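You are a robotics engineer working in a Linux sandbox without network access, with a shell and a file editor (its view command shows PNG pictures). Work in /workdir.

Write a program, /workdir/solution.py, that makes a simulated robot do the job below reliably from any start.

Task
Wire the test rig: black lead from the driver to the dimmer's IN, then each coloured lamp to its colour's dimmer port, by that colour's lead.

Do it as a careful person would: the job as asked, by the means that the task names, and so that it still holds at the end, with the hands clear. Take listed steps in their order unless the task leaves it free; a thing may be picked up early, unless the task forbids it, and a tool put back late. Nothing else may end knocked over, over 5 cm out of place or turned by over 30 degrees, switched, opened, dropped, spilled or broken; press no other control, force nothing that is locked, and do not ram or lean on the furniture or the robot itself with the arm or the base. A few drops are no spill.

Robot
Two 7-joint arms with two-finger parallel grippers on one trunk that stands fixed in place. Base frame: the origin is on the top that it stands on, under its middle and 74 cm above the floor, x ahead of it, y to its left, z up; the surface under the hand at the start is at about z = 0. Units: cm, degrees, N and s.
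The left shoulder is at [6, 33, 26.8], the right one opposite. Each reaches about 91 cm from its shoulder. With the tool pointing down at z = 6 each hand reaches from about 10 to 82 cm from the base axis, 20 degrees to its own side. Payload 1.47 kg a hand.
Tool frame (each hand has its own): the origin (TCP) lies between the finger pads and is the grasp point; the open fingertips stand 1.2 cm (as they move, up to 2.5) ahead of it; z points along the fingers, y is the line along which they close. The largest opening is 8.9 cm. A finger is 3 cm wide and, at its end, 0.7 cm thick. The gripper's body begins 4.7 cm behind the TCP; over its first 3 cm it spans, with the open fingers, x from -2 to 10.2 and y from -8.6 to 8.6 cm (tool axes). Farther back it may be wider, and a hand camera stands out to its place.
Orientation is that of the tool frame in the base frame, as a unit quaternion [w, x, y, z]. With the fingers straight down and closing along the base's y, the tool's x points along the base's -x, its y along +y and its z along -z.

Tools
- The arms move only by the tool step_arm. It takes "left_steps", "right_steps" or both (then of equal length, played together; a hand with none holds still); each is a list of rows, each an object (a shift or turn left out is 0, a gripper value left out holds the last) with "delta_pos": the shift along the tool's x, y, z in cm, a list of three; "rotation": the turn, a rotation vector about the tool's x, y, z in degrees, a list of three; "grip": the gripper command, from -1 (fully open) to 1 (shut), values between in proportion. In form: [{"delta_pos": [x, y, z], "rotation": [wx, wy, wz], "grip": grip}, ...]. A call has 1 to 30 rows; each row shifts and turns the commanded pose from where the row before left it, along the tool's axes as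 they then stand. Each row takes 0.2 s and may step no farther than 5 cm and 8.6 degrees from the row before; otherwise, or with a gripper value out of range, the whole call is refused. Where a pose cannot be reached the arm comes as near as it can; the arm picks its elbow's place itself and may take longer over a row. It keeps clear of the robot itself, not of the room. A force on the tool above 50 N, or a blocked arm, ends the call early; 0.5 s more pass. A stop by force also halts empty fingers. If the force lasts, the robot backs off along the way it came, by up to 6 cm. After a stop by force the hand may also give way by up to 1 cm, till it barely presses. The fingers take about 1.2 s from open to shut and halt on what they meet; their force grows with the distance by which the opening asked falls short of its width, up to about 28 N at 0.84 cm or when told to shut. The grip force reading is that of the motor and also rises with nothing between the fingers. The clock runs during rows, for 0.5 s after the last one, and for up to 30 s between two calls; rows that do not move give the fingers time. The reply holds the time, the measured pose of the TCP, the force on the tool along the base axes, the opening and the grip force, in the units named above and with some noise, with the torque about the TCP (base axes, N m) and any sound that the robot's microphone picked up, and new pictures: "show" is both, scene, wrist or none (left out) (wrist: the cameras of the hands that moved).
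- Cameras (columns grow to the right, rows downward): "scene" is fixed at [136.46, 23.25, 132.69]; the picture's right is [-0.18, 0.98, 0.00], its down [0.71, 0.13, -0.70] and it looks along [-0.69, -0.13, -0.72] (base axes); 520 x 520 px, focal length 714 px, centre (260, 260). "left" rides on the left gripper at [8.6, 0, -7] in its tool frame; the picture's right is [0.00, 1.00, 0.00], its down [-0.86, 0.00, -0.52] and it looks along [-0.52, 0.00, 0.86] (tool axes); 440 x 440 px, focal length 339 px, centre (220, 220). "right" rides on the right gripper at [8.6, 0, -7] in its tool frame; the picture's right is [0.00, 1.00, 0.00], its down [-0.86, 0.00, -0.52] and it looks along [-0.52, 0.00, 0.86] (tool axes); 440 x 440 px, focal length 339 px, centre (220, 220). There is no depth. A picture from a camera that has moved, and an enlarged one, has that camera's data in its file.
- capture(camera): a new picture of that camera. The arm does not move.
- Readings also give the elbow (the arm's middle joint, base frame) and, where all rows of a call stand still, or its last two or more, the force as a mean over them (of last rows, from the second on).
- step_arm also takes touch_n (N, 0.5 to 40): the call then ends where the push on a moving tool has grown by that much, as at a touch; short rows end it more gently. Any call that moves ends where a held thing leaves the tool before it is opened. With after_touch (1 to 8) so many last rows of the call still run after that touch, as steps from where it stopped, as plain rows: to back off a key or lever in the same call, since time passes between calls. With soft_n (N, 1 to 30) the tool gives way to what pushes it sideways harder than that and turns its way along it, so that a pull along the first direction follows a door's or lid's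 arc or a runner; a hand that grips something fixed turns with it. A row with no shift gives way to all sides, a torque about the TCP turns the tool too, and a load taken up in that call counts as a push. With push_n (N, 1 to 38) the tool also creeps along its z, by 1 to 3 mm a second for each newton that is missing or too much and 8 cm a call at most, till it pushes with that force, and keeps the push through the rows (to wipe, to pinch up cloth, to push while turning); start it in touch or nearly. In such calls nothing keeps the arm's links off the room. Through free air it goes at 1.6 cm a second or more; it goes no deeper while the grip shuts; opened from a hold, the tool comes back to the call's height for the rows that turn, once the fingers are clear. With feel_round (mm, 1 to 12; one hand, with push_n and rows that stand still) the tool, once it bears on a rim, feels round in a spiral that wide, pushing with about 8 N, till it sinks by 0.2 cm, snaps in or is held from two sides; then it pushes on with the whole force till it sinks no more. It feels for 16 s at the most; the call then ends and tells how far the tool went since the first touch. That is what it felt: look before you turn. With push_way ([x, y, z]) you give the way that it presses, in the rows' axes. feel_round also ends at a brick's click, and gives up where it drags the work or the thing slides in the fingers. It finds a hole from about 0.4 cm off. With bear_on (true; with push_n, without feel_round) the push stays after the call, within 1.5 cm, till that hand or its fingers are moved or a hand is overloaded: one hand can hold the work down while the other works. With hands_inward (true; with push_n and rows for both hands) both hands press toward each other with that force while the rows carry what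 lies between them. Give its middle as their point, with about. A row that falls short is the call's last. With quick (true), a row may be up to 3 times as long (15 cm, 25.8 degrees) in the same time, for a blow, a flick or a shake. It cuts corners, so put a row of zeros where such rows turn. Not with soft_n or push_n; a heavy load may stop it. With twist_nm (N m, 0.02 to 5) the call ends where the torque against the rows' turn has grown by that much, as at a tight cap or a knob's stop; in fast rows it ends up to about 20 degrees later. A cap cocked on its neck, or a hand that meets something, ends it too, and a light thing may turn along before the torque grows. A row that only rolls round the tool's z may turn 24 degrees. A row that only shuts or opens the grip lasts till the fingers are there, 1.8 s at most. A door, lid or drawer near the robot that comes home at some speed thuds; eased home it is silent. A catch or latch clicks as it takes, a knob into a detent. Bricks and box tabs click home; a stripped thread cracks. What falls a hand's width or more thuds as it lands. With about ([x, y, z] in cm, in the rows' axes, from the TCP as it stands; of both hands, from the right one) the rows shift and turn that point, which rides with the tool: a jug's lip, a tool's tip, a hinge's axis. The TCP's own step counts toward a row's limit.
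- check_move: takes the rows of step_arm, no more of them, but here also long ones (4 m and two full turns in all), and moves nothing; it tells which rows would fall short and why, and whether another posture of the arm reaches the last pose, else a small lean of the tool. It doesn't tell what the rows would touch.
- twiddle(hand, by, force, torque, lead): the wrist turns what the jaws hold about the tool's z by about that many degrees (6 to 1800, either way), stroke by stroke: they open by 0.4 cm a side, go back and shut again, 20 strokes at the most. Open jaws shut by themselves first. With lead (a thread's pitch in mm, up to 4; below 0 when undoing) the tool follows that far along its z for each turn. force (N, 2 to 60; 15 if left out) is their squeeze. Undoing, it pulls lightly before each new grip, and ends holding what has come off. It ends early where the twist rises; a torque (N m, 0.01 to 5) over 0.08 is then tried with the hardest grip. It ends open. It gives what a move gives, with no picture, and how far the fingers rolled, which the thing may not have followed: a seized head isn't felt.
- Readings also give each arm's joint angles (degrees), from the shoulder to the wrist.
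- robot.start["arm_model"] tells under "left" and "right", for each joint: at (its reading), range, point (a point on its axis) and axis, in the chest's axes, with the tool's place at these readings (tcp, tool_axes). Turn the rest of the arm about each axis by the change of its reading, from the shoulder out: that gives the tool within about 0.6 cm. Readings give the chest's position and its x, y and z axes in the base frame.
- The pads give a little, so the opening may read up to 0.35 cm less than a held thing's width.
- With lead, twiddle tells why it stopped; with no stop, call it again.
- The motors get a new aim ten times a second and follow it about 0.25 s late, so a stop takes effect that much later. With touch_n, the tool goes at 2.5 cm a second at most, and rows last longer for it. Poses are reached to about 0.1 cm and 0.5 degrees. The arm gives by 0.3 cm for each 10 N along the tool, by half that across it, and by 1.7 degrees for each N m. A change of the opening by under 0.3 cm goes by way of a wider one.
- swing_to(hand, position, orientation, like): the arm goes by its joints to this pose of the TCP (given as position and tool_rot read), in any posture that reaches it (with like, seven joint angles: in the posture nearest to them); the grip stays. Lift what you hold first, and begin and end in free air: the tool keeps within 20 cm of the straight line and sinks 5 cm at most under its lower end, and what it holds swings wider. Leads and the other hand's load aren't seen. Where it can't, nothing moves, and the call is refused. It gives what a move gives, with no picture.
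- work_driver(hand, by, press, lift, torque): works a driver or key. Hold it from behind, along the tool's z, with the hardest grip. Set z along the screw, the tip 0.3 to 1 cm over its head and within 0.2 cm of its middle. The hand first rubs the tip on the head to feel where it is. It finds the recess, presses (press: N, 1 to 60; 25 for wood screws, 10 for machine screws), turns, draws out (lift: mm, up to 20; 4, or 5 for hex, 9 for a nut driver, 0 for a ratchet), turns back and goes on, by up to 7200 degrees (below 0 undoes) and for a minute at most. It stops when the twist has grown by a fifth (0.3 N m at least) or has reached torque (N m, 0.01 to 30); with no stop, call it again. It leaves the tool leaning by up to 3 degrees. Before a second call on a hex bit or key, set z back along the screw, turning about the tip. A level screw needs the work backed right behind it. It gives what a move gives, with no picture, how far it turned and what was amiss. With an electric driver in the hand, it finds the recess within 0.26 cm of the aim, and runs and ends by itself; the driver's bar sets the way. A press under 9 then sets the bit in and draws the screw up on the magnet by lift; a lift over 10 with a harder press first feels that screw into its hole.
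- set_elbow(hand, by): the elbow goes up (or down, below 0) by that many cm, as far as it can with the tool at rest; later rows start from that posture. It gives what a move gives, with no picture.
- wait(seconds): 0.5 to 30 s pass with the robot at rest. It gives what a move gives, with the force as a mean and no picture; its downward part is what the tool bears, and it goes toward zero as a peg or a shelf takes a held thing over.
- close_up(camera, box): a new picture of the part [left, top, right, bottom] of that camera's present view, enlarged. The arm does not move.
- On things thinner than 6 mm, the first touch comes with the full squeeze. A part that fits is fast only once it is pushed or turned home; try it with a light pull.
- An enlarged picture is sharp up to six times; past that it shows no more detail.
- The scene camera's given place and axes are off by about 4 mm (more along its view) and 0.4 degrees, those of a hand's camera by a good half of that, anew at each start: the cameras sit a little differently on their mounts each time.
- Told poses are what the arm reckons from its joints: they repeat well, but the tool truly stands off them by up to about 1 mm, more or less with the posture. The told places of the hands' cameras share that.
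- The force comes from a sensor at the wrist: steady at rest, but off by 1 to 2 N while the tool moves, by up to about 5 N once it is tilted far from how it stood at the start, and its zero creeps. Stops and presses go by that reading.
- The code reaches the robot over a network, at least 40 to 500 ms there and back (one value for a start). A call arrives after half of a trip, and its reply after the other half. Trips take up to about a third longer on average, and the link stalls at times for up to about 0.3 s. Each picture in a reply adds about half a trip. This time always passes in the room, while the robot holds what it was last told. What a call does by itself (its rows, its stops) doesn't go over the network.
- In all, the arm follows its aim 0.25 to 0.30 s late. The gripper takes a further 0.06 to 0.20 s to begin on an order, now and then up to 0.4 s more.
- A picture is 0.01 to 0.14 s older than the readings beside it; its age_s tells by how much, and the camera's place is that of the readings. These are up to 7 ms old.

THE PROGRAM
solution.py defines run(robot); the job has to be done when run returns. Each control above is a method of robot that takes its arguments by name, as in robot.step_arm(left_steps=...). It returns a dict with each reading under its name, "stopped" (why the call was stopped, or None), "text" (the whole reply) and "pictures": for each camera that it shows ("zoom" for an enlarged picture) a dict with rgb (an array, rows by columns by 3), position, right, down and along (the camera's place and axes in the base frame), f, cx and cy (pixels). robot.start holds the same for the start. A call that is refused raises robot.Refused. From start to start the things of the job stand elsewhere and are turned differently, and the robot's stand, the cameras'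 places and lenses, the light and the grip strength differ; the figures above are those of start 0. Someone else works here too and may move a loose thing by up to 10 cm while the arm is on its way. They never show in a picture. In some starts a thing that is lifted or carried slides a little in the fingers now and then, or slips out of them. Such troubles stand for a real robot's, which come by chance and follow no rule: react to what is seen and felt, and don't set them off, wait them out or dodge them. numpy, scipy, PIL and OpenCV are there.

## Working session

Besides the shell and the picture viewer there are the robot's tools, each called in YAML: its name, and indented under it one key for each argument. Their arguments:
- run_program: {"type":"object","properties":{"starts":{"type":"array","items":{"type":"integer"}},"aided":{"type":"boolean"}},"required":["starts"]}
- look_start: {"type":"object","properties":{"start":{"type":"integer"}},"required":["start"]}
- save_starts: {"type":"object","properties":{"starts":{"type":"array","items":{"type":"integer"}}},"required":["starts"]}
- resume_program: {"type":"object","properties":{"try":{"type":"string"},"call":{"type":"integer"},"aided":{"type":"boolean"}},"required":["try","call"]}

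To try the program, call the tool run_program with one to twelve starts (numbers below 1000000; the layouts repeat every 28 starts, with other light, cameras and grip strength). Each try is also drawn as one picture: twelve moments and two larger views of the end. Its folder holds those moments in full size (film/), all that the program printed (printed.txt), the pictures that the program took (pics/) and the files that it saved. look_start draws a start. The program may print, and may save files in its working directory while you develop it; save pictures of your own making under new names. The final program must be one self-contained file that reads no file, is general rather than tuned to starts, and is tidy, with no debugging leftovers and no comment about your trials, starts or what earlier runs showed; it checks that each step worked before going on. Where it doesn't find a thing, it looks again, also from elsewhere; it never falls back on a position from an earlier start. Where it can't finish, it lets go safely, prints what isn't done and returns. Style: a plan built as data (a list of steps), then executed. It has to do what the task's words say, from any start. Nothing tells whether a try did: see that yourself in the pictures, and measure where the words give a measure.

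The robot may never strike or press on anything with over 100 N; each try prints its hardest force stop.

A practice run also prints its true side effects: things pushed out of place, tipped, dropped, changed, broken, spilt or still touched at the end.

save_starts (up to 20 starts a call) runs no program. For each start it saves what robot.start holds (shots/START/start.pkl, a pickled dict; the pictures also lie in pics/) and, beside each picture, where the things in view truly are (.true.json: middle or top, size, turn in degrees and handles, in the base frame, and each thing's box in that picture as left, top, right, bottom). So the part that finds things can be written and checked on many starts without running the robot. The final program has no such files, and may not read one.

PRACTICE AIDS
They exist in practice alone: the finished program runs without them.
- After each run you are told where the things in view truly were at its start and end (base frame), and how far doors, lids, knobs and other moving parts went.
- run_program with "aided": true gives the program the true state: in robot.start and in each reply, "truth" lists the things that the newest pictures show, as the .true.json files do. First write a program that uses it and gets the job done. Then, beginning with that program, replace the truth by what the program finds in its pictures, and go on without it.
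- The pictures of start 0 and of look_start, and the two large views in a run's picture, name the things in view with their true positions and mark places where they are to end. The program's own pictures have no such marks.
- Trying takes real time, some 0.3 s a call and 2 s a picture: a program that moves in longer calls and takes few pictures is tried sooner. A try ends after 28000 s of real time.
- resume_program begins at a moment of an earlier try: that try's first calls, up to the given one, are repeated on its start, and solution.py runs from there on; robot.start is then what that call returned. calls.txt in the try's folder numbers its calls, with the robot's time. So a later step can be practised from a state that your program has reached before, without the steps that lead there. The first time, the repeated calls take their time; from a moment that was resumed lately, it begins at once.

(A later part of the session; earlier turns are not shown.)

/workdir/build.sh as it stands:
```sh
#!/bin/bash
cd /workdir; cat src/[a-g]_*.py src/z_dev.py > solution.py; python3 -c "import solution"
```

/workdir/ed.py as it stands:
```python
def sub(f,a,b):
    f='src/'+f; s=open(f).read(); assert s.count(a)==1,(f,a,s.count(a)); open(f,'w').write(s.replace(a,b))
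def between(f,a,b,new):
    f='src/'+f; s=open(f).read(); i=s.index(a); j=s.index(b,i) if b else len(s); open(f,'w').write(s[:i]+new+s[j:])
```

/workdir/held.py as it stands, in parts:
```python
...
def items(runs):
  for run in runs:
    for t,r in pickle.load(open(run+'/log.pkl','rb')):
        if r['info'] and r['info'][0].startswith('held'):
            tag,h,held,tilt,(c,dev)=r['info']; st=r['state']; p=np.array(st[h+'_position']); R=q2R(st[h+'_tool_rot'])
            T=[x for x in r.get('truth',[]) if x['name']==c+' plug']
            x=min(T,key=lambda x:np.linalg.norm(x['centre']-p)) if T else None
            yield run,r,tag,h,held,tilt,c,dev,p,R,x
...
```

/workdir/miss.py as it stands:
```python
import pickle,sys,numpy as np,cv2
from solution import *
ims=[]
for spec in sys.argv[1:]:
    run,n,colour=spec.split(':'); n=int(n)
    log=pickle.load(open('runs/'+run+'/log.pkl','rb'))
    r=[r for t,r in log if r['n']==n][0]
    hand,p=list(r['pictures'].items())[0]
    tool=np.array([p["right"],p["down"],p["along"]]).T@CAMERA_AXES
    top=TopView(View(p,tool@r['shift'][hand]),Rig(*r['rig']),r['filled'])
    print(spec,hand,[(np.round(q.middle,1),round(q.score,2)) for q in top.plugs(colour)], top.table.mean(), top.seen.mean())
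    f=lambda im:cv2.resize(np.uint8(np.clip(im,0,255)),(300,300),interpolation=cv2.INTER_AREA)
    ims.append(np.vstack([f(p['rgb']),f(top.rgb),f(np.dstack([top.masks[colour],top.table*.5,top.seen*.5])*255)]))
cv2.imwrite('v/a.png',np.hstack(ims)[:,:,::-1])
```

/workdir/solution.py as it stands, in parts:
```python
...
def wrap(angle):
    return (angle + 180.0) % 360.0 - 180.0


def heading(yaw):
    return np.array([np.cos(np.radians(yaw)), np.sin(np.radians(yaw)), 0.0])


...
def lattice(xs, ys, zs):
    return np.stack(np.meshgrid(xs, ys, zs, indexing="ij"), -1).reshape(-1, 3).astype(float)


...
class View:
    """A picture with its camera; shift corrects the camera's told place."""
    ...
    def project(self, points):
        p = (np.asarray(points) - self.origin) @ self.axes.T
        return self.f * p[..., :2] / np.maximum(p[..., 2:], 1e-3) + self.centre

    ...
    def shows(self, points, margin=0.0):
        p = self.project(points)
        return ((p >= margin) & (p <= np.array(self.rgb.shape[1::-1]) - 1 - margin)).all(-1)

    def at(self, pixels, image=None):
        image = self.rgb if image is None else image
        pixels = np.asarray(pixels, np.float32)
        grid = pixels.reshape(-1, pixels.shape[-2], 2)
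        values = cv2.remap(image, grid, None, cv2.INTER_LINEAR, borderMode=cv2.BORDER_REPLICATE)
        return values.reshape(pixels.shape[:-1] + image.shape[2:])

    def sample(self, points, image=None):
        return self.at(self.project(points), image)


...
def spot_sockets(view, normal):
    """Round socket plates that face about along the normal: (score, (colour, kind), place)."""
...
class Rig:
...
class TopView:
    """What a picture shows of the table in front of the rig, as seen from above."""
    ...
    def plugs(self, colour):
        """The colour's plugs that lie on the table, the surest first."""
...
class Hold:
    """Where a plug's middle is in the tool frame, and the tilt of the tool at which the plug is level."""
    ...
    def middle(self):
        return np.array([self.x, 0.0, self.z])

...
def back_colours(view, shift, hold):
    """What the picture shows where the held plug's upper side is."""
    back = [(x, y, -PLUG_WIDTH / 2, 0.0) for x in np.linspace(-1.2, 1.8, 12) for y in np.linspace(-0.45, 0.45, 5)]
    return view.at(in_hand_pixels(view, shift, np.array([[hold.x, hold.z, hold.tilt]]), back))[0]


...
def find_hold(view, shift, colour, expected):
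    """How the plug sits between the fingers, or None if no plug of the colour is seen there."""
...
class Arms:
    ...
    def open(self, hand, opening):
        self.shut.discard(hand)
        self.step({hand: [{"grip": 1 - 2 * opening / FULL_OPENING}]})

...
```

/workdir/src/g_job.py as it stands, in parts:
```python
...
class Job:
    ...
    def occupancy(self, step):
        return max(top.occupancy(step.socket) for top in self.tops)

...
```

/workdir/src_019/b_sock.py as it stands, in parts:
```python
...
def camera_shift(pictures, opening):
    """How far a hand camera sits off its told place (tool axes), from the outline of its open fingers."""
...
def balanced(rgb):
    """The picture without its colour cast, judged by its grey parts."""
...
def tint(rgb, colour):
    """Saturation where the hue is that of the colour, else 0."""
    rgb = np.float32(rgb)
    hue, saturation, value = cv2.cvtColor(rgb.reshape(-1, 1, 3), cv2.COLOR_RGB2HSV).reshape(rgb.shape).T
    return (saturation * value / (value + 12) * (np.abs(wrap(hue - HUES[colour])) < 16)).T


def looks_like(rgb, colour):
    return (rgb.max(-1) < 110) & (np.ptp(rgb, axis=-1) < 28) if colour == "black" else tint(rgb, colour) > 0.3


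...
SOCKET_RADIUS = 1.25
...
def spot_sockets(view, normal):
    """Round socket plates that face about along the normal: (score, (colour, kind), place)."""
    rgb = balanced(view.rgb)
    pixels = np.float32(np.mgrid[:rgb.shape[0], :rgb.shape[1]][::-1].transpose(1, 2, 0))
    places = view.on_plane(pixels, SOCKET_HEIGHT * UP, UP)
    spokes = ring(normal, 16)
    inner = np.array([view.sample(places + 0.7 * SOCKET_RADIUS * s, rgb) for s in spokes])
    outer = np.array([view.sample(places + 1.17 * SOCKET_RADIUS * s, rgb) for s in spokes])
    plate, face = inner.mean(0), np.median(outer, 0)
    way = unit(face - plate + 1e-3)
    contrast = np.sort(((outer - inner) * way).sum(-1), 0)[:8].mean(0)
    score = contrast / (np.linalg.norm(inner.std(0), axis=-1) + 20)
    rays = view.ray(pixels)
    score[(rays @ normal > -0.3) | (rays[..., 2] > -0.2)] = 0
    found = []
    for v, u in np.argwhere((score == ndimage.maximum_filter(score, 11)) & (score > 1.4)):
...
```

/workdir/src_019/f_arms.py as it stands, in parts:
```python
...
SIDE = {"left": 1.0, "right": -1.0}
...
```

View /workdir/v/a.png

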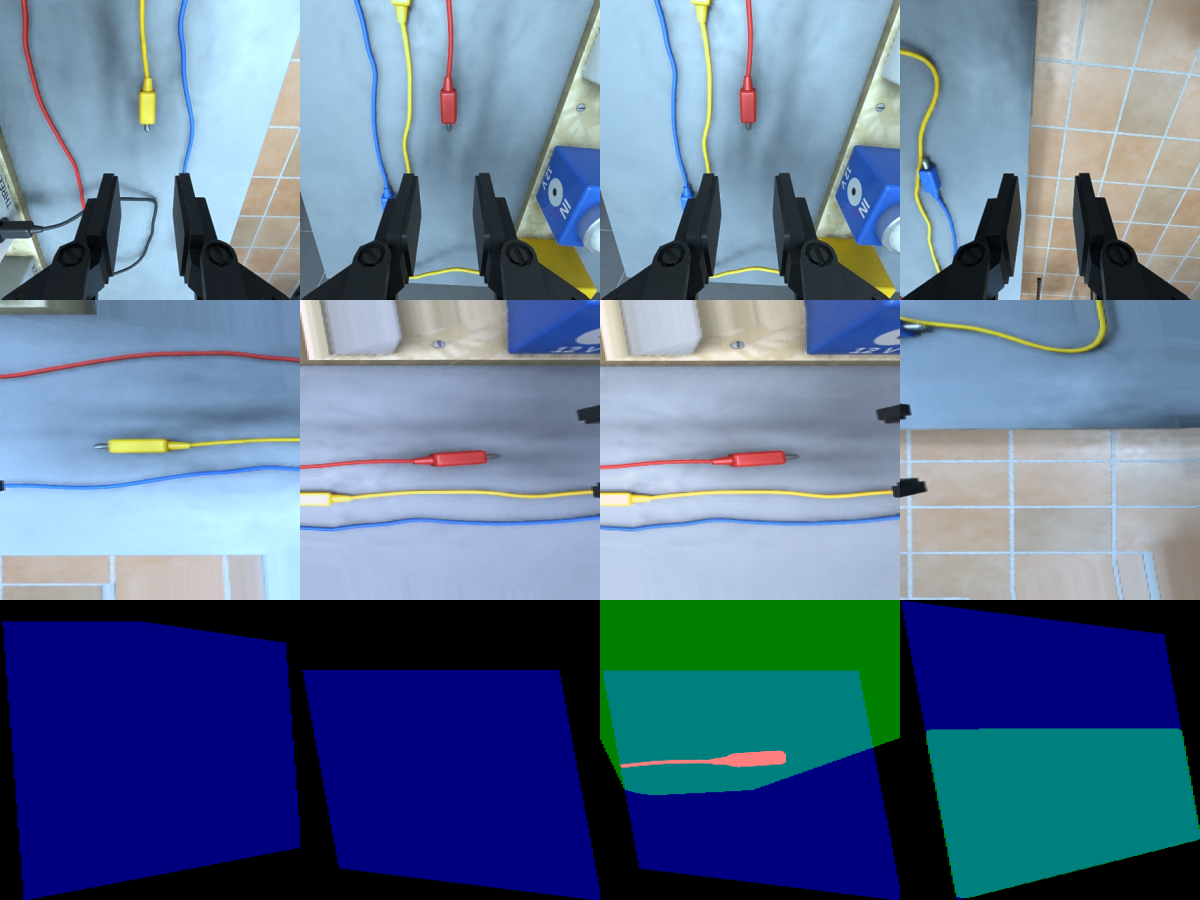

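```bash
cd /workdir && ls runs/027_start700016/pics | head -6; ls shots | wc -l; ls runs | wc -l; cat > cast.py <<'EOF'
import pickle,sys,glob,numpy as np,cv2
from solution import *
for run in sys.argv[1:]:
    log=pickle.load(open(run+'/log.pkl','rb'))
    out={'left':[],'right':[]}
    for t,r in log:
        for hand,p in r.get('pictures',{}).items():
            if hand not in out: continue
            v=View(p); pts=lattice(np.arange(29,48,1.),np.arange(-30,38,1.),(0,))
            px=v.project(pts); ok=v.shows(pts)&(px[:,1]<245)
            if ok.sum()<60: continue
            c=np.median(v.sample(pts[ok]),0)
            fing=np.median(v.rgb[400:435,60:110].reshape(-1,3),0)
            out[hand].append([c[0]/c[1],c[2]/c[1],c[1],*fing])
    for h,a in out.items():
        a=np.array(a); print(run[5:],h,len(a),'R/G',np.percentile(a[:,0],[0,50,100]).round(2),'B/G',np.percentile(a[:,1],[0,50,100]).round(2),'G',np.percentile(a[:,2],[0,50,100]).round(),np.median(a[:,3:],0))
EOF
python3 cast.py runs/028_* runs/023_*
```

```text
000_left.json
000_left.png
000_right.json
000_right.png
000_scene.json
000_scene.png
28
134
028_start700016 left 106 R/G [0.8  0.81 0.83] B/G [1.06 1.14 1.15] G [144. 185. 213.] [23.  27.5 31. ]
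028_start700016 right 99 R/G [0.98 0.98 1.01] B/G [0.97 1.01 1.03] G [111. 162. 197.] [30. 27. 26.]
028_start700025 left 38 R/G [0.98 0.98 1.08] B/G [0.98 1.03 1.04] G [ 82. 121. 146.] [17.5 16.  15.5]
028_start700025 right 32 R/G [0.97 0.98 1.03] B/G [1.01 1.03 1.07] G [106. 167. 191.] [34.  31.5 31. ]
023_start40019 left 31 R/G [0.98 1.01 1.12] B/G [1.05 1.1  1.11] G [102. 158. 176.] [28. 25. 27.]
023_start40019 right 24 R/G [0.99 1.   1.07] B/G [0.97 1.   1.03] G [103. 147. 162.] [29.5 26.5 25. ]
023_start40031 left 18 R/G [0.93 0.95 1.05] B/G [1.   1.08 1.09] G [120. 174. 194.] [30.5 29.5 30. ]
023_start40031 right 20 R/G [0.92 0.94 0.97] B/G [1.03 1.07 1.1 ] G [117. 160. 199.] [29.5 30.  30.5]
023_start40032 left 53 R/G [0.94 0.95 0.97] B/G [1.01 1.01 1.06] G [112. 165. 190.] [27. 26. 25.]
023_start40032 right 42 R/G [1.01 1.02 1.04] B/G [0.99 1.   1.01] G [ 99. 151. 175.] [24. 22. 20.]
023_start40034 left 33 R/G [0.97 0.98 1.02] B/G [0.98 1.03 1.04] G [130. 158. 194.] [27. 26. 25.]
023_start40034 right 29 R/G [0.93 0.94 0.98] B/G [0.99 1.09 1.11] G [113. 159. 201.] [26. 26. 28.]
023_start40036 left 25 R/G [1.07 1.07 1.14] B/G [0.89 0.98 0.98] G [124. 168. 188.] [36. 30. 27.]
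023_start40036 right 25 R/G [0.98 1.   1.03] B/G [1.03 1.05 1.08] G [103. 150. 172.] [29. 26. 26.]
023_start40038 left 25 R/G [0.93 0.95 1.07] B/G [1.04 1.06 1.07] G [122. 181. 198.] [30. 30. 30.]
023_start40038 right 25 R/G [0.98 0.99 1.06] B/G [0.97 1.04 1.06] G [ 96. 145. 174.] [26. 24. 24.]
023_start40039 left 25 R/G [0.96 0.96 1.09] B/G [0.99 1.04 1.18] G [116. 167. 202.] [25. 25. 24.]
023_start40039 right 24 R/G [0.99 1.   1.02] B/G [0.95 1.02 1.03] G [105. 152. 190.] [27. 24. 23.]
023_start40047 left 31 R/G [0.98 0.98 1.04] B/G [0.95 1.03 1.03] G [126. 175. 194.] [28. 26. 26.]
023_start40047 right 24 R/G [1.   1.   1.06] B/G [0.97 1.02 1.05] G [ 88. 133. 151.] [23. 20. 20.]
```

```bash
cd /workdir && grep -n "balanced\|looks_like\|tint(\|colour_name\|View(" src/*.py; ls shots; nproc
```

```text
src/b_sock.py:17:    view = View(pictures[0])
src/b_sock.py:45:def balanced(rgb):
src/b_sock.py:55:def tint(rgb, colour):
src/b_sock.py:62:def looks_like(rgb, colour):
src/b_sock.py:63:    return (rgb.max(-1) < 110) & (np.ptp(rgb, axis=-1) < 28) if colour == "black" else tint(rgb, colour) > 0.3
src/b_sock.py:66:def colour_name(rgb):
src/b_sock.py:67:    name = max(HUES, key=lambda colour: tint(rgb, colour))
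src/b_sock.py:68:    return name if tint(rgb, name) > 0.35 else None
src/b_sock.py:84:    rgb = balanced(view.rgb)
src/b_sock.py:98:        plate_colour, face_colour = colour_name(plate[v, u]), colour_name(face[v, u])
src/c_plug.py:96:        self.picture = balanced(view.rgb)
src/c_plug.py:133:        masks = {colour: np.clip((tint(rgb, colour) - 0.17) / 0.26, 0, 1) * valid for colour in HUES}
src/c_plug.py:148:            beside_it = np.clip((tint(self.rgb, colour) - 0.4) / 0.1, -1, 1)
src/c_plug.py:150:            beside_it = np.where(self.board, -0.3, 2.0 * looks_like(self.rgb, colour) - 1)
src/c_plug.py:198:        match = looks_like(self.view.sample(spots, self.picture), name[0]) & self.view.shows(spots)
src/e_hand.py:53:    other = np.any([looks_like(rgb, c) for c in HUES if c != colour], 0)
src/e_hand.py:55:        other |= looks_like(rgb, "black") & (np.ptp(rgb, axis=-1) < 11)
src/e_hand.py:75:    share = looks_like(back_colours(view, shift, Hold(*hold)), colour).mean()
src/f_arms.py:128:        return View(picture, tool @ self.camera_shift[hand])
src/g_job.py:128:                candidates += spot_sockets(View(pictures[-1][1]), heading(0))
src/g_job.py:155:        return TopView(self.arms.look(hand), self.rig, self.filled)
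0
1
10
11
12
13
14
15
16
17
18
19
2
20
21
22
23
24
25
26
27
3
4
5
6
7
8
9
2
```

```bash
cd /workdir && cp -r src src_v1 && cp solution.py old_dev.py && cat ed.py && sed -n 38,70p src/b_sock.py && sed -n 14,30p src/f_arms.py && sed -n 118,135p src/f_arms.py
```

```text
def sub(f,a,b):
    f='src/'+f; s=open(f).read(); assert s.count(a)==1,(f,a,s.count(a)); open(f,'w').write(s.replace(a,b))
def between(f,a,b,new):
    f='src/'+f; s=open(f).read(); i=s.index(a); j=s.index(b,i) if b else len(s); open(f,'w').write(s[:i]+new+s[j:])


# ---------------------------------------------------------------- colours

HUES = {"red": 0.0, "yellow": 49.0, "blue": 217.0}


def balanced(rgb):
    """The picture without its colour cast, judged by its grey parts."""
    pixels = rgb[::4, ::4].reshape(-1, 3)
    top = pixels.max(1)
    grey = pixels[(top - pixels.min(1) < 0.25 * top) & (top > 50) & (top < 245)]
    if len(grey) < 50:
        return rgb
    return rgb / np.float32(np.median(grey / grey.mean(1, keepdims=True), 0))


def tint(rgb, colour):
    """Saturation where the hue is that of the colour, else 0."""
    rgb = np.float32(rgb)
    hue, saturation, value = cv2.cvtColor(rgb.reshape(-1, 1, 3), cv2.COLOR_RGB2HSV).reshape(rgb.shape).T
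    return (saturation * value / (value + 12) * (np.abs(wrap(hue - HUES[colour])) < 16)).T


def looks_like(rgb, colour):
    return (rgb.max(-1) < 110) & (np.ptp(rgb, axis=-1) < 28) if colour == "black" else tint(rgb, colour) > 0.3


def colour_name(rgb):
    name = max(HUES, key=lambda colour: tint(rgb, colour))
    return name if tint(rgb, name) > 0.35 else None


class Arms:
    """Moves the hands through poses given in the base frame."""

    def __init__(self, robot):
        self.robot = robot
        self.state = robot.start
        self.shut = set()
        self.sounds = ""
        self.camera_shift = {hand: np.zeros(3) for hand in SIDE}
        self.shoulder = {hand: np.array(robot.start["arm_model"][hand]["point"][0]) + robot.start["chest position"]
                         for hand in SIDE}

    def bearing(self, hand, position):
        return yaw_of(position - self.shoulder[hand])

    def span(self, hand, position):
        return np.linalg.norm((position - self.shoulder[hand])[:2])
            self.state = self.robot.swing_to(hand=hand, position=pose.position.tolist(), orientation=[w, x, y, z],
                                             like=ELBOW_UP)

    def picture(self, hand, box=None):
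        if box is None:
            return self.robot.capture(camera=hand)["pictures"][hand]
        return self.robot.close_up(camera=hand, box=[int(b) for b in box])["pictures"]["zoom"]

    def view_of(self, hand, picture):
        tool = np.array([picture["right"], picture["down"], picture["along"]]).T @ CAMERA_AXES
        return View(picture, tool @ self.camera_shift[hand])

    def look(self, hand, box=None):
        return self.view_of(hand, self.picture(hand, box))
```

save_starts:
  starts: [100000,100001,100002,100003,100004,100005,100006,100007,100008,100009,100010,100011,100012,100013,100014,100015,100016,100017,100018,100019]

```text
shots/100000: start.pkl, pics/000_scene.true.json, pics/000_right.true.json, pics/000_left.true.json
shots/100001: start.pkl, pics/000_scene.true.json, pics/000_right.true.json, pics/000_left.true.json
shots/100002: start.pkl, pics/000_scene.true.json, pics/000_right.true.json, pics/000_left.true.json
shots/100003: start.pkl, pics/000_scene.true.json, pics/000_right.true.json, pics/000_left.true.json
shots/100004: start.pkl, pics/000_scene.true.json, pics/000_right.true.json, pics/000_left.true.json
shots/100005: start.pkl, pics/000_scene.true.json, pics/000_right.true.json, pics/000_left.true.json
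shots/100006: start.pkl, pics/000_scene.true.json, pics/000_right.true.json, pics/000_left.true.json
shots/100007: start.pkl, pics/000_scene.true.json, pics/000_right.true.json, pics/000_left.true.json
shots/100008: start.pkl, pics/000_scene.true.json, pics/000_right.true.json, pics/000_left.true.json
shots/100009: start.pkl, pics/000_scene.true.json, pics/000_right.true.json, pics/000_left.true.json
shots/100010: start.pkl, pics/000_scene.true.json, pics/000_right.true.json, pics/000_left.true.json
shots/100011: start.pkl, pics/000_scene.true.json, pics/000_right.true.json, pics/000_left.true.json
shots/100012: start.pkl, pics/000_scene.true.json, pics/000_right.true.json, pics/000_left.true.json
shots/100013: start.pkl, pics/000_scene.true.json, pics/000_right.true.json, pics/000_left.true.json
shots/100014: start.pkl, pics/000_scene.true.json, pics/000_right.true.json, pics/000_left.true.json
shots/100015: start.pkl, pics/000_scene.true.json, pics/000_right.true.json, pics/000_left.true.json
shots/100016: start.pkl, pics/000_scene.true.json, pics/000_right.true.json, pics/000_left.true.json
shots/100017: start.pkl, pics/000_scene.true.json, pics/000_right.true.json, pics/000_left.true.json
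shots/100018: start.pkl, pics/000_scene.true.json, pics/000_right.true.json, pics/000_left.true.json
shots/100019: start.pkl, pics/000_scene.true.json, pics/000_right.true.json, pics/000_left.true.json
```

```bash
cd /workdir && python3 - <<'EOF'
from ed import *
between('b_sock.py','def balanced(rgb):','def tint(','''def colour_cast(rgb):
    """A camera's gain for each channel, from a picture that shows mostly grey things."""
    pixels = np.float32(rgb).reshape(-1, 3)
    lit = pixels[(pixels.max(1) > 50) & (pixels.max(1) < 245)]
    return np.median(lit / lit.mean(1, keepdims=True), 0)


''')
sub('b_sock.py','    rgb = balanced(view.rgb)\n','    rgb = view.rgb\n')
sub('c_plug.py','''        self.picture = balanced(view.rgb)
        self.rgb = view.at(pixels, self.picture)
''','''        self.rgb = view.at(pixels)
''')
sub('c_plug.py','self.view.sample(spots, self.picture)','self.view.sample(spots)')
sub('b_sock.py','view.sample(places + 0.7 * SOCKET_RADIUS * s, rgb)','view.sample(places + 0.7 * SOCKET_RADIUS * s)')
sub('b_sock.py','view.sample(places + 1.17 * SOCKET_RADIUS * s, rgb)','view.sample(places + 1.17 * SOCKET_RADIUS * s)')
sub('f_arms.py','''        self.camera_shift = {hand: np.zeros(3) for hand in SIDE}
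''','''        self.camera_shift = {hand: np.zeros(3) for hand in SIDE}
        self.cast = {}
''')
sub('f_arms.py','''        if box is None:
            return self.robot.capture(camera=hand)["pictures"][hand]
        return self.robot.close_up(camera=hand, box=[int(b) for b in box])["pictures"]["zoom"]
''','''        """A new picture, freed of the colour cast that the camera had in its first look at the table."""
        if box is None:
            picture = self.robot.capture(camera=hand)["pictures"][hand]
        else:
            picture = self.robot.close_up(camera=hand, box=[int(b) for b in box])["pictures"]["zoom"]
        if hand not in self.cast:
            self.cast[hand] = colour_cast(picture["rgb"])
        return {**picture, "rgb": np.minimum(picture["rgb"] / self.cast[hand], 255 / self.cast[hand].max())}
''')
EOF
./build.sh
cat > cams.py <<'EOF'
import pickle,sys,glob,json,numpy as np,cv2
from solution import *
rows=[]
seen=set()
for d in sorted(glob.glob('shots/*/pics'))+sorted(glob.glob('runs/*/pics')):
    s=d.split('/')[1].split('start')[-1]
    if s in seen or not s.isdigit(): continue
    seen.add(s)
    for h in ('left','right'):
        im=cv2.imread(f'{d}/000_{h}.png')
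        if im is None: continue
        im=np.float32(im[:,:,::-1])
        patch=im[130:230,120:320]
        c=np.median(patch.reshape(-1,3),0)
        g=im.mean(2); noise=np.median(np.abs(g-cv2.medianBlur(g,5))[130:230,120:320])
        fing=np.median(im[385:420,5:35])
        # sharpness: steepest step on finger edge relative to its contrast
        rowsl=g[300:340,20:140]; sharp=np.median(np.abs(np.diff(rowsl,axis=1)).max(1)/np.ptp(rowsl,axis=1))
        rows.append((s,h,c[0]/c[1],c[2]/c[1],np.ptp(c)/c.max(),c[1],noise,fing,sharp,d.startswith('runs')))
a=np.array([r[2:9] for r in rows]); print(len(a))
for i,n in enumerate(['R/G','B/G','sat','G','noise','finger','sharp']):
    o=np.argsort(a[:,i]); f=lambda k:f"{rows[k][0]}{rows[k][1][0]}{'*' if rows[k][9] else ''}:{a[k,i]:.2f}"
    print(n,'med %.2f sd %.3f'%(np.median(a[:,i]),a[:,i].std()),'| low',*map(f,o[:4]),'| high',*map(f,o[::-1][:4]))
EOF
python3 cams.py
```

```text
278
R/G med 1.04 sd 0.072 | low 700016l*:0.82 40012l*:0.93 21l:0.94 700014l*:0.95 | high 1008r*:1.30 700001r*:1.30 700002r*:1.27 24r:1.25
B/G med 1.02 sd 0.069 | low 700001r*:0.81 1008r*:0.81 40012r*:0.82 700002r*:0.83 | high 700016l*:1.14 700005l*:1.11 40034r*:1.11 700007l*:1.10
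sat med 0.06 sd 0.084 | low 30026l*:0.01 40019r*:0.01 100010r:0.01 30026r*:0.01 | high 1008r*:0.38 700001r*:0.38 700002r*:0.34 40012r*:0.33
G med 176.00 sd 16.339 | low 20063r*:129.00 700025l*:133.00 700027r*:134.00 64r*:140.00 | high 18l:229.00 100001r:228.00 1010r*:222.00 700019l*:220.00
noise med 0.67 sd 0.316 | low 100002l:0.33 20r:0.33 18r:0.33 16r:0.33 | high 14l:1.67 64l*:1.67 30028l*:1.67 40021r*:1.67
finger med 15.00 sd 5.040 | low 100002l:5.00 100012r:5.00 700025l*:6.00 4l:7.00 | high 40036l*:27.00 20024l*:27.00 100009l:27.00 30024l*:26.00
sharp med 0.45 sd 0.136 | low 1003r*:0.24 700004r*:0.24 700027r*:0.24 90l*:0.27 | high 26l:0.83 700006l*:0.83 5l:0.81 700022l*:0.81
```

```bash
cd /workdir && cat runs/027_start700016/pics/000_left.json; echo; python3 - <<'EOF'
s=open('cams.py').read()
s=s.replace('''        patch=im[130:230,120:320]
        c=np.median(patch.reshape(-1,3),0)
''','''        j=json.load(open(f'{d}/000_{h}.json')); v=View(dict(j,rgb=im))
        pts=lattice(np.arange(28,50,.5),np.arange(-32,40,.5),(0,)); px=v.sample(pts[v.shows(pts)]); px=px[px.max(1)>70]
        c=np.median(px,0)
''')
open('cams.py','w').write(s)
EOF
python3 cams.py
```

```text
{"position": [26.61, 17.22, 40.98], "right": [-0.0002, 1.0, -0.0011], "down": [0.8546, 0.0008, 0.5194], "along": [0.5194, -0.0009, -0.8546], "f": 338.7, "cx": 220.0, "cy": 220.0, "age_s": 0.022}
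278
R/G med 0.98 sd 0.030 | low 700016l*:0.81 100011r:0.86 700005l*:0.89 700007l*:0.90 | high 40036l*:1.08 100014l:1.06 24r:1.06 40018r*:1.05
B/G med 1.03 sd 0.026 | low 100004l:0.95 700009r*:0.97 5r:0.97 40018r*:0.97 | high 700016l*:1.14 700007l*:1.11 700005l*:1.10 40019l*:1.10
sat med 0.05 sd 0.038 | low 19l:0.00 102l*:0.01 30041r*:0.01 40019r*:0.01 | high 700016l*:0.29 100011r:0.20 700005l*:0.19 700007l*:0.19
G med 169.26 sd 15.350 | low 20063r*:126.00 700025l*:126.34 700001r*:133.85 700027r*:134.50 | high 18l:224.90 100001r:216.01 100009l:211.72 700019l*:211.44
noise med 0.67 sd 0.316 | low 100002l:0.33 20r:0.33 18r:0.33 16r:0.33 | high 14l:1.67 64l*:1.67 30028l*:1.67 40021r*:1.67
finger med 15.00 sd 5.040 | low 100002l:5.00 100012r:5.00 700025l*:6.00 4l:7.00 | high 40036l*:27.00 20024l*:27.00 100009l:27.00 30024l*:26.00
sharp med 0.45 sd 0.136 | low 1003r*:0.24 700004r*:0.24 700027r*:0.24 90l*:0.27 | high 26l:0.83 700006l*:0.83 5l:0.81 700022l*:0.81
```

save_starts:
  starts: [100020,100021,100022,100023,100024,100025,100026,100027,100028,100029,100030,100031,100032,100033,100034,100035,100036,100037,100038,100039]

```text
shots/100020: start.pkl, pics/000_scene.true.json, pics/000_right.true.json, pics/000_left.true.json
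shots/100021: start.pkl, pics/000_scene.true.json, pics/000_right.true.json, pics/000_left.true.json
shots/100022: start.pkl, pics/000_scene.true.json, pics/000_right.true.json, pics/000_left.true.json
shots/100023: start.pkl, pics/000_scene.true.json, pics/000_right.true.json, pics/000_left.true.json
shots/100024: start.pkl, pics/000_scene.true.json, pics/000_right.true.json, pics/000_left.true.json
shots/100025: start.pkl, pics/000_scene.true.json, pics/000_right.true.json, pics/000_left.true.json
shots/100026: start.pkl, pics/000_scene.true.json, pics/000_right.true.json, pics/000_left.true.json
shots/100027: start.pkl, pics/000_scene.true.json, pics/000_right.true.json, pics/000_left.true.json
shots/100028: start.pkl, pics/000_scene.true.json, pics/000_right.true.json, pics/000_left.true.json
shots/100029: start.pkl, pics/000_scene.true.json, pics/000_right.true.json, pics/000_left.true.json
shots/100030: start.pkl, pics/000_scene.true.json, pics/000_right.true.json, pics/000_left.true.json
shots/100031: start.pkl, pics/000_scene.true.json, pics/000_right.true.json, pics/000_left.true.json
shots/100032: start.pkl, pics/000_scene.true.json, pics/000_right.true.json, pics/000_left.true.json
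shots/100033: start.pkl, pics/000_scene.true.json, pics/000_right.true.json, pics/000_left.true.json
shots/100034: start.pkl, pics/000_scene.true.json, pics/000_right.true.json, pics/000_left.true.json
shots/100035: start.pkl, pics/000_scene.true.json, pics/000_right.true.json, pics/000_left.true.json
shots/100036: start.pkl, pics/000_scene.true.json, pics/000_right.true.json, pics/000_left.true.json
shots/100037: start.pkl, pics/000_scene.true.json, pics/000_right.true.json, pics/000_left.true.json
shots/100038: start.pkl, pics/000_scene.true.json, pics/000_right.true.json, pics/000_left.true.json
shots/100039: start.pkl, pics/000_scene.true.json, pics/000_right.true.json, pics/000_left.true.json
```

save_starts:
  starts: [100040,100041,100042,100043,100044,100045,100046,100047,100048,100049,100050,100051,100052,100053,100054,100055,100056,100057,100058,100059]

```text
shots/100040: start.pkl, pics/000_scene.true.json, pics/000_right.true.json, pics/000_left.true.json
shots/100041: start.pkl, pics/000_scene.true.json, pics/000_right.true.json, pics/000_left.true.json
shots/100042: start.pkl, pics/000_scene.true.json, pics/000_right.true.json, pics/000_left.true.json
shots/100043: start.pkl, pics/000_scene.true.json, pics/000_right.true.json, pics/000_left.true.json
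shots/100044: start.pkl, pics/000_scene.true.json, pics/000_right.true.json, pics/000_left.true.json
shots/100045: start.pkl, pics/000_scene.true.json, pics/000_right.true.json, pics/000_left.true.json
shots/100046: start.pkl, pics/000_scene.true.json, pics/000_right.true.json, pics/000_left.true.json
shots/100047: start.pkl, pics/000_scene.true.json, pics/000_right.true.json, pics/000_left.true.json
shots/100048: start.pkl, pics/000_scene.true.json, pics/000_right.true.json, pics/000_left.true.json
shots/100049: start.pkl, pics/000_scene.true.json, pics/000_right.true.json, pics/000_left.true.json
shots/100050: start.pkl, pics/000_scene.true.json, pics/000_right.true.json, pics/000_left.true.json
shots/100051: start.pkl, pics/000_scene.true.json, pics/000_right.true.json, pics/000_left.true.json
shots/100052: start.pkl, pics/000_scene.true.json, pics/000_right.true.json, pics/000_left.true.json
shots/100053: start.pkl, pics/000_scene.true.json, pics/000_right.true.json, pics/000_left.true.json
shots/100054: start.pkl, pics/000_scene.true.json, pics/000_right.true.json, pics/000_left.true.json
shots/100055: start.pkl, pics/000_scene.true.json, pics/000_right.true.json, pics/000_left.true.json
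shots/100056: start.pkl, pics/000_scene.true.json, pics/000_right.true.json, pics/000_left.true.json
shots/100057: start.pkl, pics/000_scene.true.json, pics/000_right.true.json, pics/000_left.true.json
shots/100058: start.pkl, pics/000_scene.true.json, pics/000_right.true.json, pics/000_left.true.json
shots/100059: start.pkl, pics/000_scene.true.json, pics/000_right.true.json, pics/000_left.true.json
```

save_starts:
  starts: [100060,100061,100062,100063,100064,100065,100066,100067,100068,100069,100070,100071,100072,100073,100074,100075,100076,100077,100078,100079]

```text
shots/100060: start.pkl, pics/000_scene.true.json, pics/000_right.true.json, pics/000_left.true.json
shots/100061: start.pkl, pics/000_scene.true.json, pics/000_right.true.json, pics/000_left.true.json
shots/100062: start.pkl, pics/000_scene.true.json, pics/000_right.true.json, pics/000_left.true.json
shots/100063: start.pkl, pics/000_scene.true.json, pics/000_right.true.json, pics/000_left.true.json
shots/100064: start.pkl, pics/000_scene.true.json, pics/000_right.true.json, pics/000_left.true.json
shots/100065: start.pkl, pics/000_scene.true.json, pics/000_right.true.json, pics/000_left.true.json
shots/100066: start.pkl, pics/000_scene.true.json, pics/000_right.true.json, pics/000_left.true.json
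shots/100067: start.pkl, pics/000_scene.true.json, pics/000_right.true.json, pics/000_left.true.json
shots/100068: start.pkl, pics/000_scene.true.json, pics/000_right.true.json, pics/000_left.true.json
shots/100069: start.pkl, pics/000_scene.true.json, pics/000_right.true.json, pics/000_left.true.json
shots/100070: start.pkl, pics/000_scene.true.json, pics/000_right.true.json, pics/000_left.true.json
shots/100071: start.pkl, pics/000_scene.true.json, pics/000_right.true.json, pics/000_left.true.json
shots/100072: start.pkl, pics/000_scene.true.json, pics/000_right.true.json, pics/000_left.true.json
shots/100073: start.pkl, pics/000_scene.true.json, pics/000_right.true.json, pics/000_left.true.json
shots/100074: start.pkl, pics/000_scene.true.json, pics/000_right.true.json, pics/000_left.true.json
shots/100075: start.pkl, pics/000_scene.true.json, pics/000_right.true.json, pics/000_left.true.json
shots/100076: start.pkl, pics/000_scene.true.json, pics/000_right.true.json, pics/000_left.true.json
shots/100077: start.pkl, pics/000_scene.true.json, pics/000_right.true.json, pics/000_left.true.json
shots/100078: start.pkl, pics/000_scene.true.json, pics/000_right.true.json, pics/000_left.true.json
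shots/100079: start.pkl, pics/000_scene.true.json, pics/000_right.true.json, pics/000_left.true.json
```

save_starts:
  starts: [100080,100081,100082,100083,100084,100085,100086,100087,100088,100089,100090,100091,100092,100093,100094,100095,100096,100097,100098,100099]

```text
shots/100080: start.pkl, pics/000_scene.true.json, pics/000_right.true.json, pics/000_left.true.json
shots/100081: start.pkl, pics/000_scene.true.json, pics/000_right.true.json, pics/000_left.true.json
shots/100082: start.pkl, pics/000_scene.true.json, pics/000_right.true.json, pics/000_left.true.json
shots/100083: start.pkl, pics/000_scene.true.json, pics/000_right.true.json, pics/000_left.true.json
shots/100084: start.pkl, pics/000_scene.true.json, pics/000_right.true.json, pics/000_left.true.json
shots/100085: start.pkl, pics/000_scene.true.json, pics/000_right.true.json, pics/000_left.true.json
shots/100086: start.pkl, pics/000_scene.true.json, pics/000_right.true.json, pics/000_left.true.json
shots/100087: start.pkl, pics/000_scene.true.json, pics/000_right.true.json, pics/000_left.true.json
shots/100088: start.pkl, pics/000_scene.true.json, pics/000_right.true.json, pics/000_left.true.json
shots/100089: start.pkl, pics/000_scene.true.json, pics/000_right.true.json, pics/000_left.true.json
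shots/100090: start.pkl, pics/000_scene.true.json, pics/000_right.true.json, pics/000_left.true.json
shots/100091: start.pkl, pics/000_scene.true.json, pics/000_right.true.json, pics/000_left.true.json
shots/100092: start.pkl, pics/000_scene.true.json, pics/000_right.true.json, pics/000_left.true.json
shots/100093: start.pkl, pics/000_scene.true.json, pics/000_right.true.json, pics/000_left.true.json
shots/100094: start.pkl, pics/000_scene.true.json, pics/000_right.true.json, pics/000_left.true.json
shots/100095: start.pkl, pics/000_scene.true.json, pics/000_right.true.json, pics/000_left.true.json
shots/100096: start.pkl, pics/000_scene.true.json, pics/000_right.true.json, pics/000_left.true.json
shots/100097: start.pkl, pics/000_scene.true.json, pics/000_right.true.json, pics/000_left.true.json
shots/100098: start.pkl, pics/000_scene.true.json, pics/000_right.true.json, pics/000_left.true.json
shots/100099: start.pkl, pics/000_scene.true.json, pics/000_right.true.json, pics/000_left.true.json
```

```bash
cd /workdir && python3 cams.py; grep -n "TAG(" src/g_job.py; cat > cmpcast.py <<'EOF'
import pickle,sys,glob,numpy as np,cv2
import solution as N, old_dev as O
from multiprocessing import Pool
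def one(run):
    out=[]
    log=pickle.load(open(run+'/log.pkl','rb')); cast={}; n=0; nz=0
    for t,r in log:
        for cam,p in r.get('pictures',{}).items():
            hand=r['kw'].get('camera')
            if hand not in cast: cast[hand]=N.colour_cast(p['rgb'])
            q={**p,'rgb':np.minimum(p['rgb']/cast[hand],255/cast[hand].max())}
            tool=np.array([p["right"],p["down"],p["along"]]).T@N.CAMERA_AXES
            sh=tool@r['shift'][hand]
            if cam=='zoom':
                continue
            if not r['rig']:
                if r['n']<6:
                    v=N.View(q); pts=N.lattice(np.arange(29,48,1.),np.arange(-30,38,1.),(0,)); px=v.project(pts); ok=v.shows(pts)&(px[:,1]<245); c=np.median(v.sample(pts[ok]),0)
                    out.append(f"  {hand} cast {cast[hand].round(2)} residual sat {np.ptp(c)/c.max():.3f}")
                a=sorted((c[1][0],str(c[1][1])) for c in O.spot_sockets(O.View(p),N.heading(0))); b=sorted((c[1][0],str(c[1][1])) for c in N.spot_sockets(N.View(q),N.heading(0)))
                if a!=b: out.append(f"  {r['n']} sockets {a} -> {b}")
                continue
            a=O.TopView(O.View(p,sh),O.Rig(*r['rig']),r['filled']); b=N.TopView(N.View(q,sh),N.Rig(*r['rig']),r['filled']); n+=1
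            for name in r['filled']:
                if abs(a.occupancy(name)-b.occupancy(name))>0.07 and t=='survey': out.append(f"  {r['n']} occ {name} {a.occupancy(name):.2f} {b.occupancy(name):.2f}")
            if abs((a.table&a.seen).mean()-(b.table&b.seen).mean())>0.03: out.append(f"  {r['n']} {t} table {(a.table&a.seen).mean():.2f} {(b.table&b.seen).mean():.2f}")
            if n%2: continue
            for c in N.COLOURS:
                pa,pb=a.plugs(c),b.plugs(c)
                same=len(pa)==len(pb) and all(any(np.linalg.norm(x.middle-y.middle)<0.3 and abs(x.score-y.score)<0.08 and abs(N.wrap(x.yaw-y.yaw))<8 for y in pb) for x in pa)
                f=lambda l:[(*x.middle[:2].round(1),round(x.yaw),round(x.score,2)) for x in l]
                if not same: out.append(f"  {r['n']} {t} {c} {f(pa)} -> {f(pb)}")
    return run+f' {n} views\n'+'\n'.join(out)
if __name__=='__main__':
    with Pool(2) as p:
        for s in p.imap(one,sys.argv[1:]): print(s,flush=True)
EOF
time timeout 560 python3 cmpcast.py runs/023_* runs/028_start700025
```

```text
438
R/G med 0.98 sd 0.031 | low 700016l*:0.81 100011r:0.86 100032r:0.88 100090l:0.89 | high 100039r:1.16 100058r:1.09 40036l*:1.08 100062l:1.06
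B/G med 1.03 sd 0.027 | low 100039r:0.90 100004l:0.95 100058r:0.96 700009r*:0.97 | high 700016l*:1.14 700007l*:1.11 700005l*:1.10 100023l:1.10
sat med 0.05 sd 0.038 | low 100086r:0.00 100057r:0.00 100071r:0.00 19l:0.00 | high 700016l*:0.29 100039r:0.22 100011r:0.20 700005l*:0.19
G med 168.74 sd 15.223 | low 20063r*:126.00 700025l*:126.34 700001r*:133.85 100057r:133.92 | high 18l:224.90 100047l:217.63 100001r:216.01 100051l:212.42
noise med 0.67 sd 0.330 | low 100002l:0.33 100029r:0.33 100032l:0.33 100025r:0.33 | high 100031l:1.67 40021r*:1.67 30028l*:1.67 100079l:1.67
finger med 16.00 sd 5.151 | low 100012r:5.00 100098l:5.00 100002l:5.00 700025l*:6.00 | high 100043l:28.00 100049l:28.00 100059l:28.00 40036l*:27.00
sharp med 0.44 sd 0.138 | low 1003r*:0.24 700004r*:0.24 700027r*:0.24 90l*:0.27 | high 26l:0.83 700006l*:0.83 100025l:0.81 5l:0.81
380:        TAG("held", hand, hold.middle, hold.tilt, step)
runs/023_start40019 45 views
  left cast [0.97 0.97 1.06] residual sat 0.005
  right cast [1. 1. 1.] residual sat 0.005
  224 approach table 0.66 0.62
runs/023_start40031 29 views
  left cast [0.93 0.99 1.07] residual sat 0.014
  right cast [0.93 1.   1.07] residual sat 0.002
  13 sockets [('blue', 'dimmer'), ('blue', 'dimmer'), ('blue', 'lamp'), ('yellow', 'lamp'), ('yellow', 'lamp')] -> [('blue', 'dimmer'), ('blue', 'lamp'), ('yellow', 'lamp'), ('yellow', 'lamp')]
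runs/023_start40032 85 views
  left cast [0.97 1.01 1.02] residual sat 0.010
  right cast [1.01 1.   0.99] residual sat 0.007
  310 survey yellow [(33.7, 0.2, 0, 0.64)] -> [(33.1, 0.3, 1, 0.51)]
runs/023_start40034 52 views
  left cast [0.97 1.   1.03] residual sat 0.011
  right cast [0.93 0.99 1.08] residual sat 0.004
  35 approach yellow [(38.2, -29.4, -83, 0.7)] -> [(38.1, -29.3, -83, 0.54)]
  63 approach black [(32.5, -27.2, -84, 0.75)] -> [(32.5, -27.2, -84, 0.75), (31.8, -21.0, 94, 0.49)]
  63 approach yellow [(38.2, -29.3, -83, 0.84)] -> [(38.2, -29.3, -83, 0.73)]
  237 survey blue [(49.0, -9.6, -67, 0.5)] -> [(49.2, -10.3, -68, 0.6)]
runs/023_start40036 40 views
  left cast [1.06 0.98 0.96] residual sat 0.003
  right cast [0.98 0.99 1.03] residual sat 0.003
  67 survey blue [(44.0, 21.0, 81, 0.69)] -> [(44.0, 21.0, 81, 0.59)]
  113 survey blue [(44.0, 20.9, 81, 0.71)] -> [(44.0, 20.9, 82, 0.62)]
  158 survey blue [(44.0, 20.9, 80, 0.74)] -> [(44.0, 20.9, 81, 0.66)]
runs/023_start40038 40 views
  left cast [0.94 1.   1.06] residual sat 0.008
  right cast [0.97 0.99 1.03] residual sat 0.014
runs/023_start40039 39 views
  left cast [0.96 1.   1.04] residual sat 0.007
  right cast [0.99 0.99 1.01] residual sat 0.005
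  117 approach black [] -> [(39.7, -11.8, -100, 0.51)]
runs/023_start40047 45 views
  left cast [0.98 1.   1.02] residual sat 0.006
  right cast [0.99 0.99 1.01] residual sat 0.010
runs/028_start700025 60 views
  left cast [0.98 0.99 1.03] residual sat 0.004
  right cast [0.98 1.   1.02] residual sat 0.002
real	2m4.098s
user	3m40.395s
sys	0m8.215s
```

```bash
cd /workdir && python3 - <<'EOF'
from ed import *
sub('b_sock.py','''def tint(rgb, colour):''','''def balanced(rgb, cast):
    """The picture without the cast; an overexposed channel counts as the brightest, so that white stays white."""
    even = np.float32(rgb / cast)
    return np.where(rgb >= 250, even.max(2, keepdims=True), even)


def tint(rgb, colour):''')
sub('f_arms.py','''np.minimum(picture["rgb"] / self.cast[hand], 255 / self.cast[hand].max())}''','''balanced(picture["rgb"], self.cast[hand])}''')
s=open('cmpcast.py').read().replace("np.minimum(p['rgb']/cast[hand],255/cast[hand].max())","N.balanced(p['rgb'],cast[hand])"); open('cmpcast.py','w').write(s)
s=open('miss.py').read().replace("    top=TopView","    cast=colour_cast([x for t,x in log if hand in x.get('pictures',{})][0]['pictures'][hand]['rgb']); raw=p['rgb']; p={**p,'rgb':balanced(raw,cast)}\n    top=TopView").replace("f(p['rgb'])","f(raw)"); open('miss.py','w').write(s)
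EOF
./build.sh; R=028_start700016; python3 miss.py $R:170:yellow $R:320:red $R:184:yellow 023_start40034:35:yellow 023_start40036:67:blue; python3 - <<'EOF'
import pickle,numpy as np
log=pickle.load(open('/workdir/runs/028_start700016/log.pkl','rb'))
r=[r for t,r in log if r['n']==170][0]; im=r['pictures']['left']['rgb']; print(type(im),im.dtype,np.bincount(im[...,2].ravel())[235:])
EOF
```

```text
028_start700016:170:yellow left [(array([38.2, 10.1,  0.7]), 0.89)] 0.8329074151654797 0.773900293255132
028_start700016:320:red left [(array([34.3, 18.7,  0.7]), 0.87)] 0.9148312439729991 0.6133654773384764
028_start700016:184:yellow left [] 0.2829568474563315 0.7178840347055001
023_start40034:35:yellow right [(array([ 38.2, -29.4,   0.7]), 0.7)] 0.8388181397890135 0.5274240322784012
023_start40036:67:blue left [(array([44. , 21. ,  0.7]), 0.7)] 0.7418388257782319 0.8173974938149005
<class 'numpy.ndarray'> uint8 [  832   774   825   917   896   905   886   840   893   915   905   929
   861   891   872   877   758  1079  3177  7908 22795]
```

View /workdir/v/a.png

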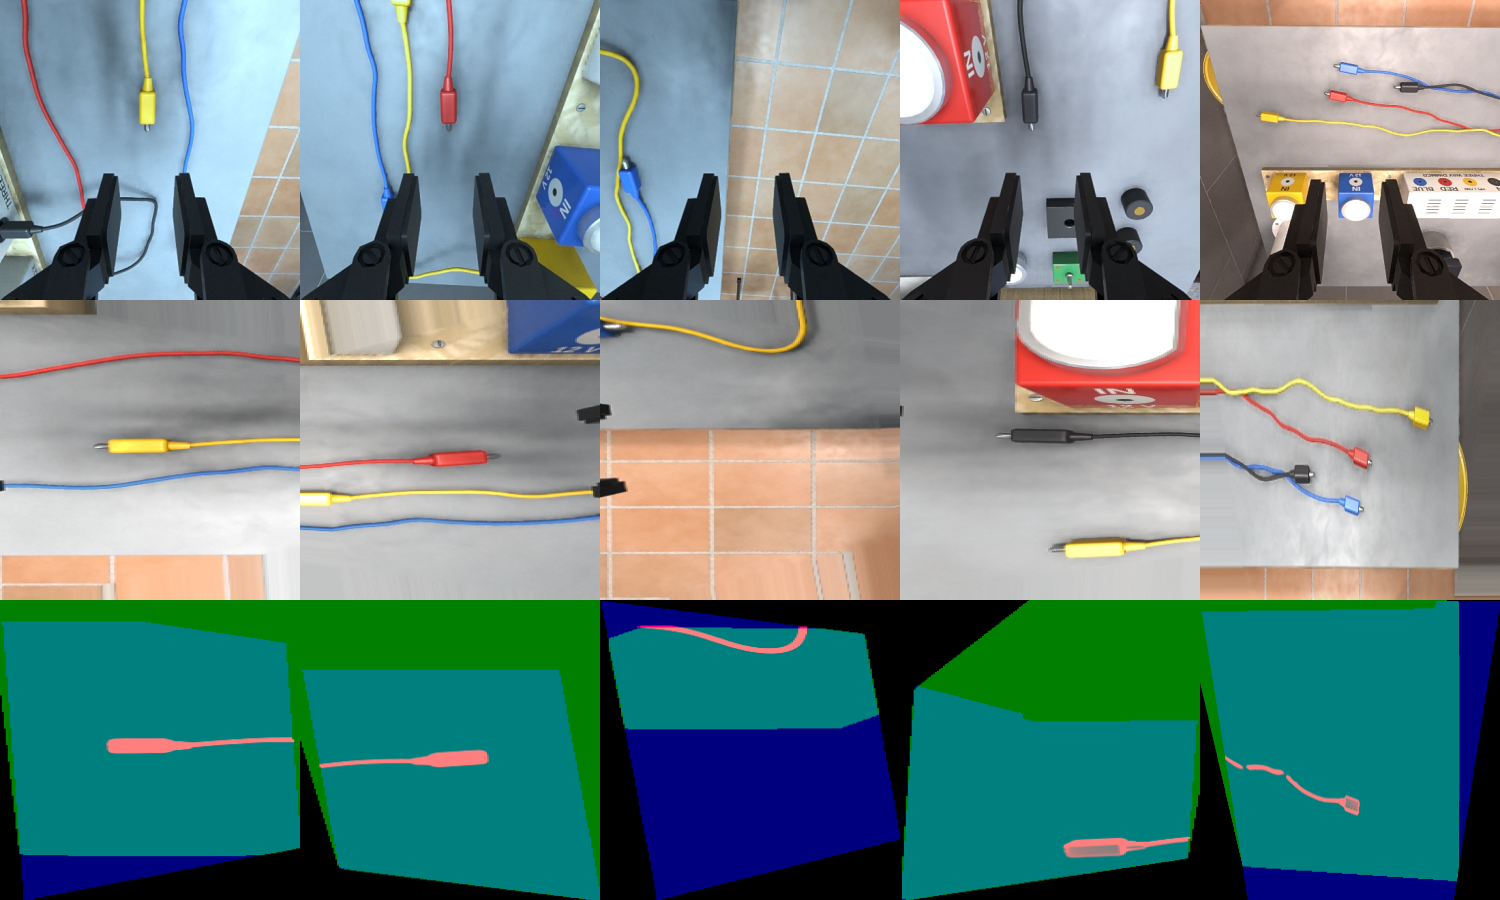

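```bash
cd /workdir && python3 - <<'EOF'
from ed import *
sub('b_sock.py','rgb >= 250','rgb > 251')
EOF
./build.sh; cat > cmpzoom.py <<'EOF'
import pickle,sys,glob,numpy as np,cv2
import solution as N, old_dev as O
from multiprocessing import Pool
def other(M,view,shift,colour,hold):
    rgb=M.back_colours(view,shift,hold)
    o=np.any([M.looks_like(rgb,c) for c in M.HUES if c!=colour],0)
    if colour!='black': o|=M.looks_like(rgb,'black')&(np.ptp(rgb,axis=-1)<11)
    return o.mean(), M.looks_like(rgb,colour).mean()
def one(run):
    out=[]; n=0; mins=1
    log=pickle.load(open(run+'/log.pkl','rb')); cast={}
    pics={'left':[],'right':[]}; picsq={'left':[],'right':[]}
    for t,r in log:
        for cam,p in r.get('pictures',{}).items():
            hand=r['kw'].get('camera')
            if hand not in cast: cast[hand]=N.colour_cast(p['rgb'])
            q={**p,'rgb':N.balanced(p['rgb'],cast[hand])}
            if not r['rig']: pics[hand].append(p); picsq[hand].append(q); op=r['state']
            if cam!='zoom' or not r['info']: continue
            _,_,mid,tilt,name=r['info']; sh=r['shift'][hand]; n+=1
            a=O.find_hold(O.View(p),sh,name[0],O.Hold(mid[0],mid[2],tilt)); b=N.find_hold(N.View(q),sh,name[0],N.Hold(mid[0],mid[2],tilt))
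            if (a is None)!=(b is None) or a and (abs(a.x-b.x)>.06 or abs(a.z-b.z)>.06 or abs(a.tilt-b.tilt)>2): out.append(f"  {r['n']} {name} {a} -> {b}")
            if a and b:
                oa,ob=other(O,O.View(p),sh,name[0],a),other(N,N.View(q),sh,name[0],b); mins=min(mins,ob[1])
                if abs(oa[0]-ob[0])>.04 or abs(oa[1]-ob[1])>.15: out.append(f"  {r['n']} {name} other/share {np.round(oa,2)} {np.round(ob,2)}")
    d=[np.abs(O.camera_shift(pics[h],op[h+'_gripper_width'])-N.camera_shift(picsq[h],op[h+'_gripper_width'])).max().round(3) for h in pics]
    return run+f' {n} zooms minshare {mins:.2f} dshift {d}\n'+''.join(o+'\n' for o in out)
if __name__=='__main__':
    with Pool(2) as p:
        for s in p.imap(one,sys.argv[1:]): print(s,flush=True,end='')
EOF
time timeout 560 python3 cmpzoom.py runs/023_* runs/028_*
```

```text
runs/023_start40019 24 zooms minshare 0.98 dshift [0.0, 0.0]
runs/023_start40031 24 zooms minshare 0.93 dshift [0.0, 0.01]
runs/023_start40032 24 zooms minshare 0.85 dshift [0.0, 0.0]
runs/023_start40034 24 zooms minshare 0.93 dshift [0.01, 0.0]
  174 ('red', 'lamp') other/share [0.   0.82] [0.   0.98]
runs/023_start40036 24 zooms minshare 0.98 dshift [0.0, 0.0]
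runs/023_start40038 24 zooms minshare 0.90 dshift [0.0, 0.0]
runs/023_start40039 24 zooms minshare 0.90 dshift [0.0, 0.0]
runs/023_start40047 26 zooms minshare 0.90 dshift [0.0, 0.0]
runs/028_start700016 25 zooms minshare 0.93 dshift [0.0, 0.0]
  578 ('yellow', 'dimmer') other/share [0.   0.68] [0. 1.]
runs/028_start700025 25 zooms minshare 0.93 dshift [0.0, 0.0]
real	2m5.941s
user	4m3.829s
sys	0m2.547s
```

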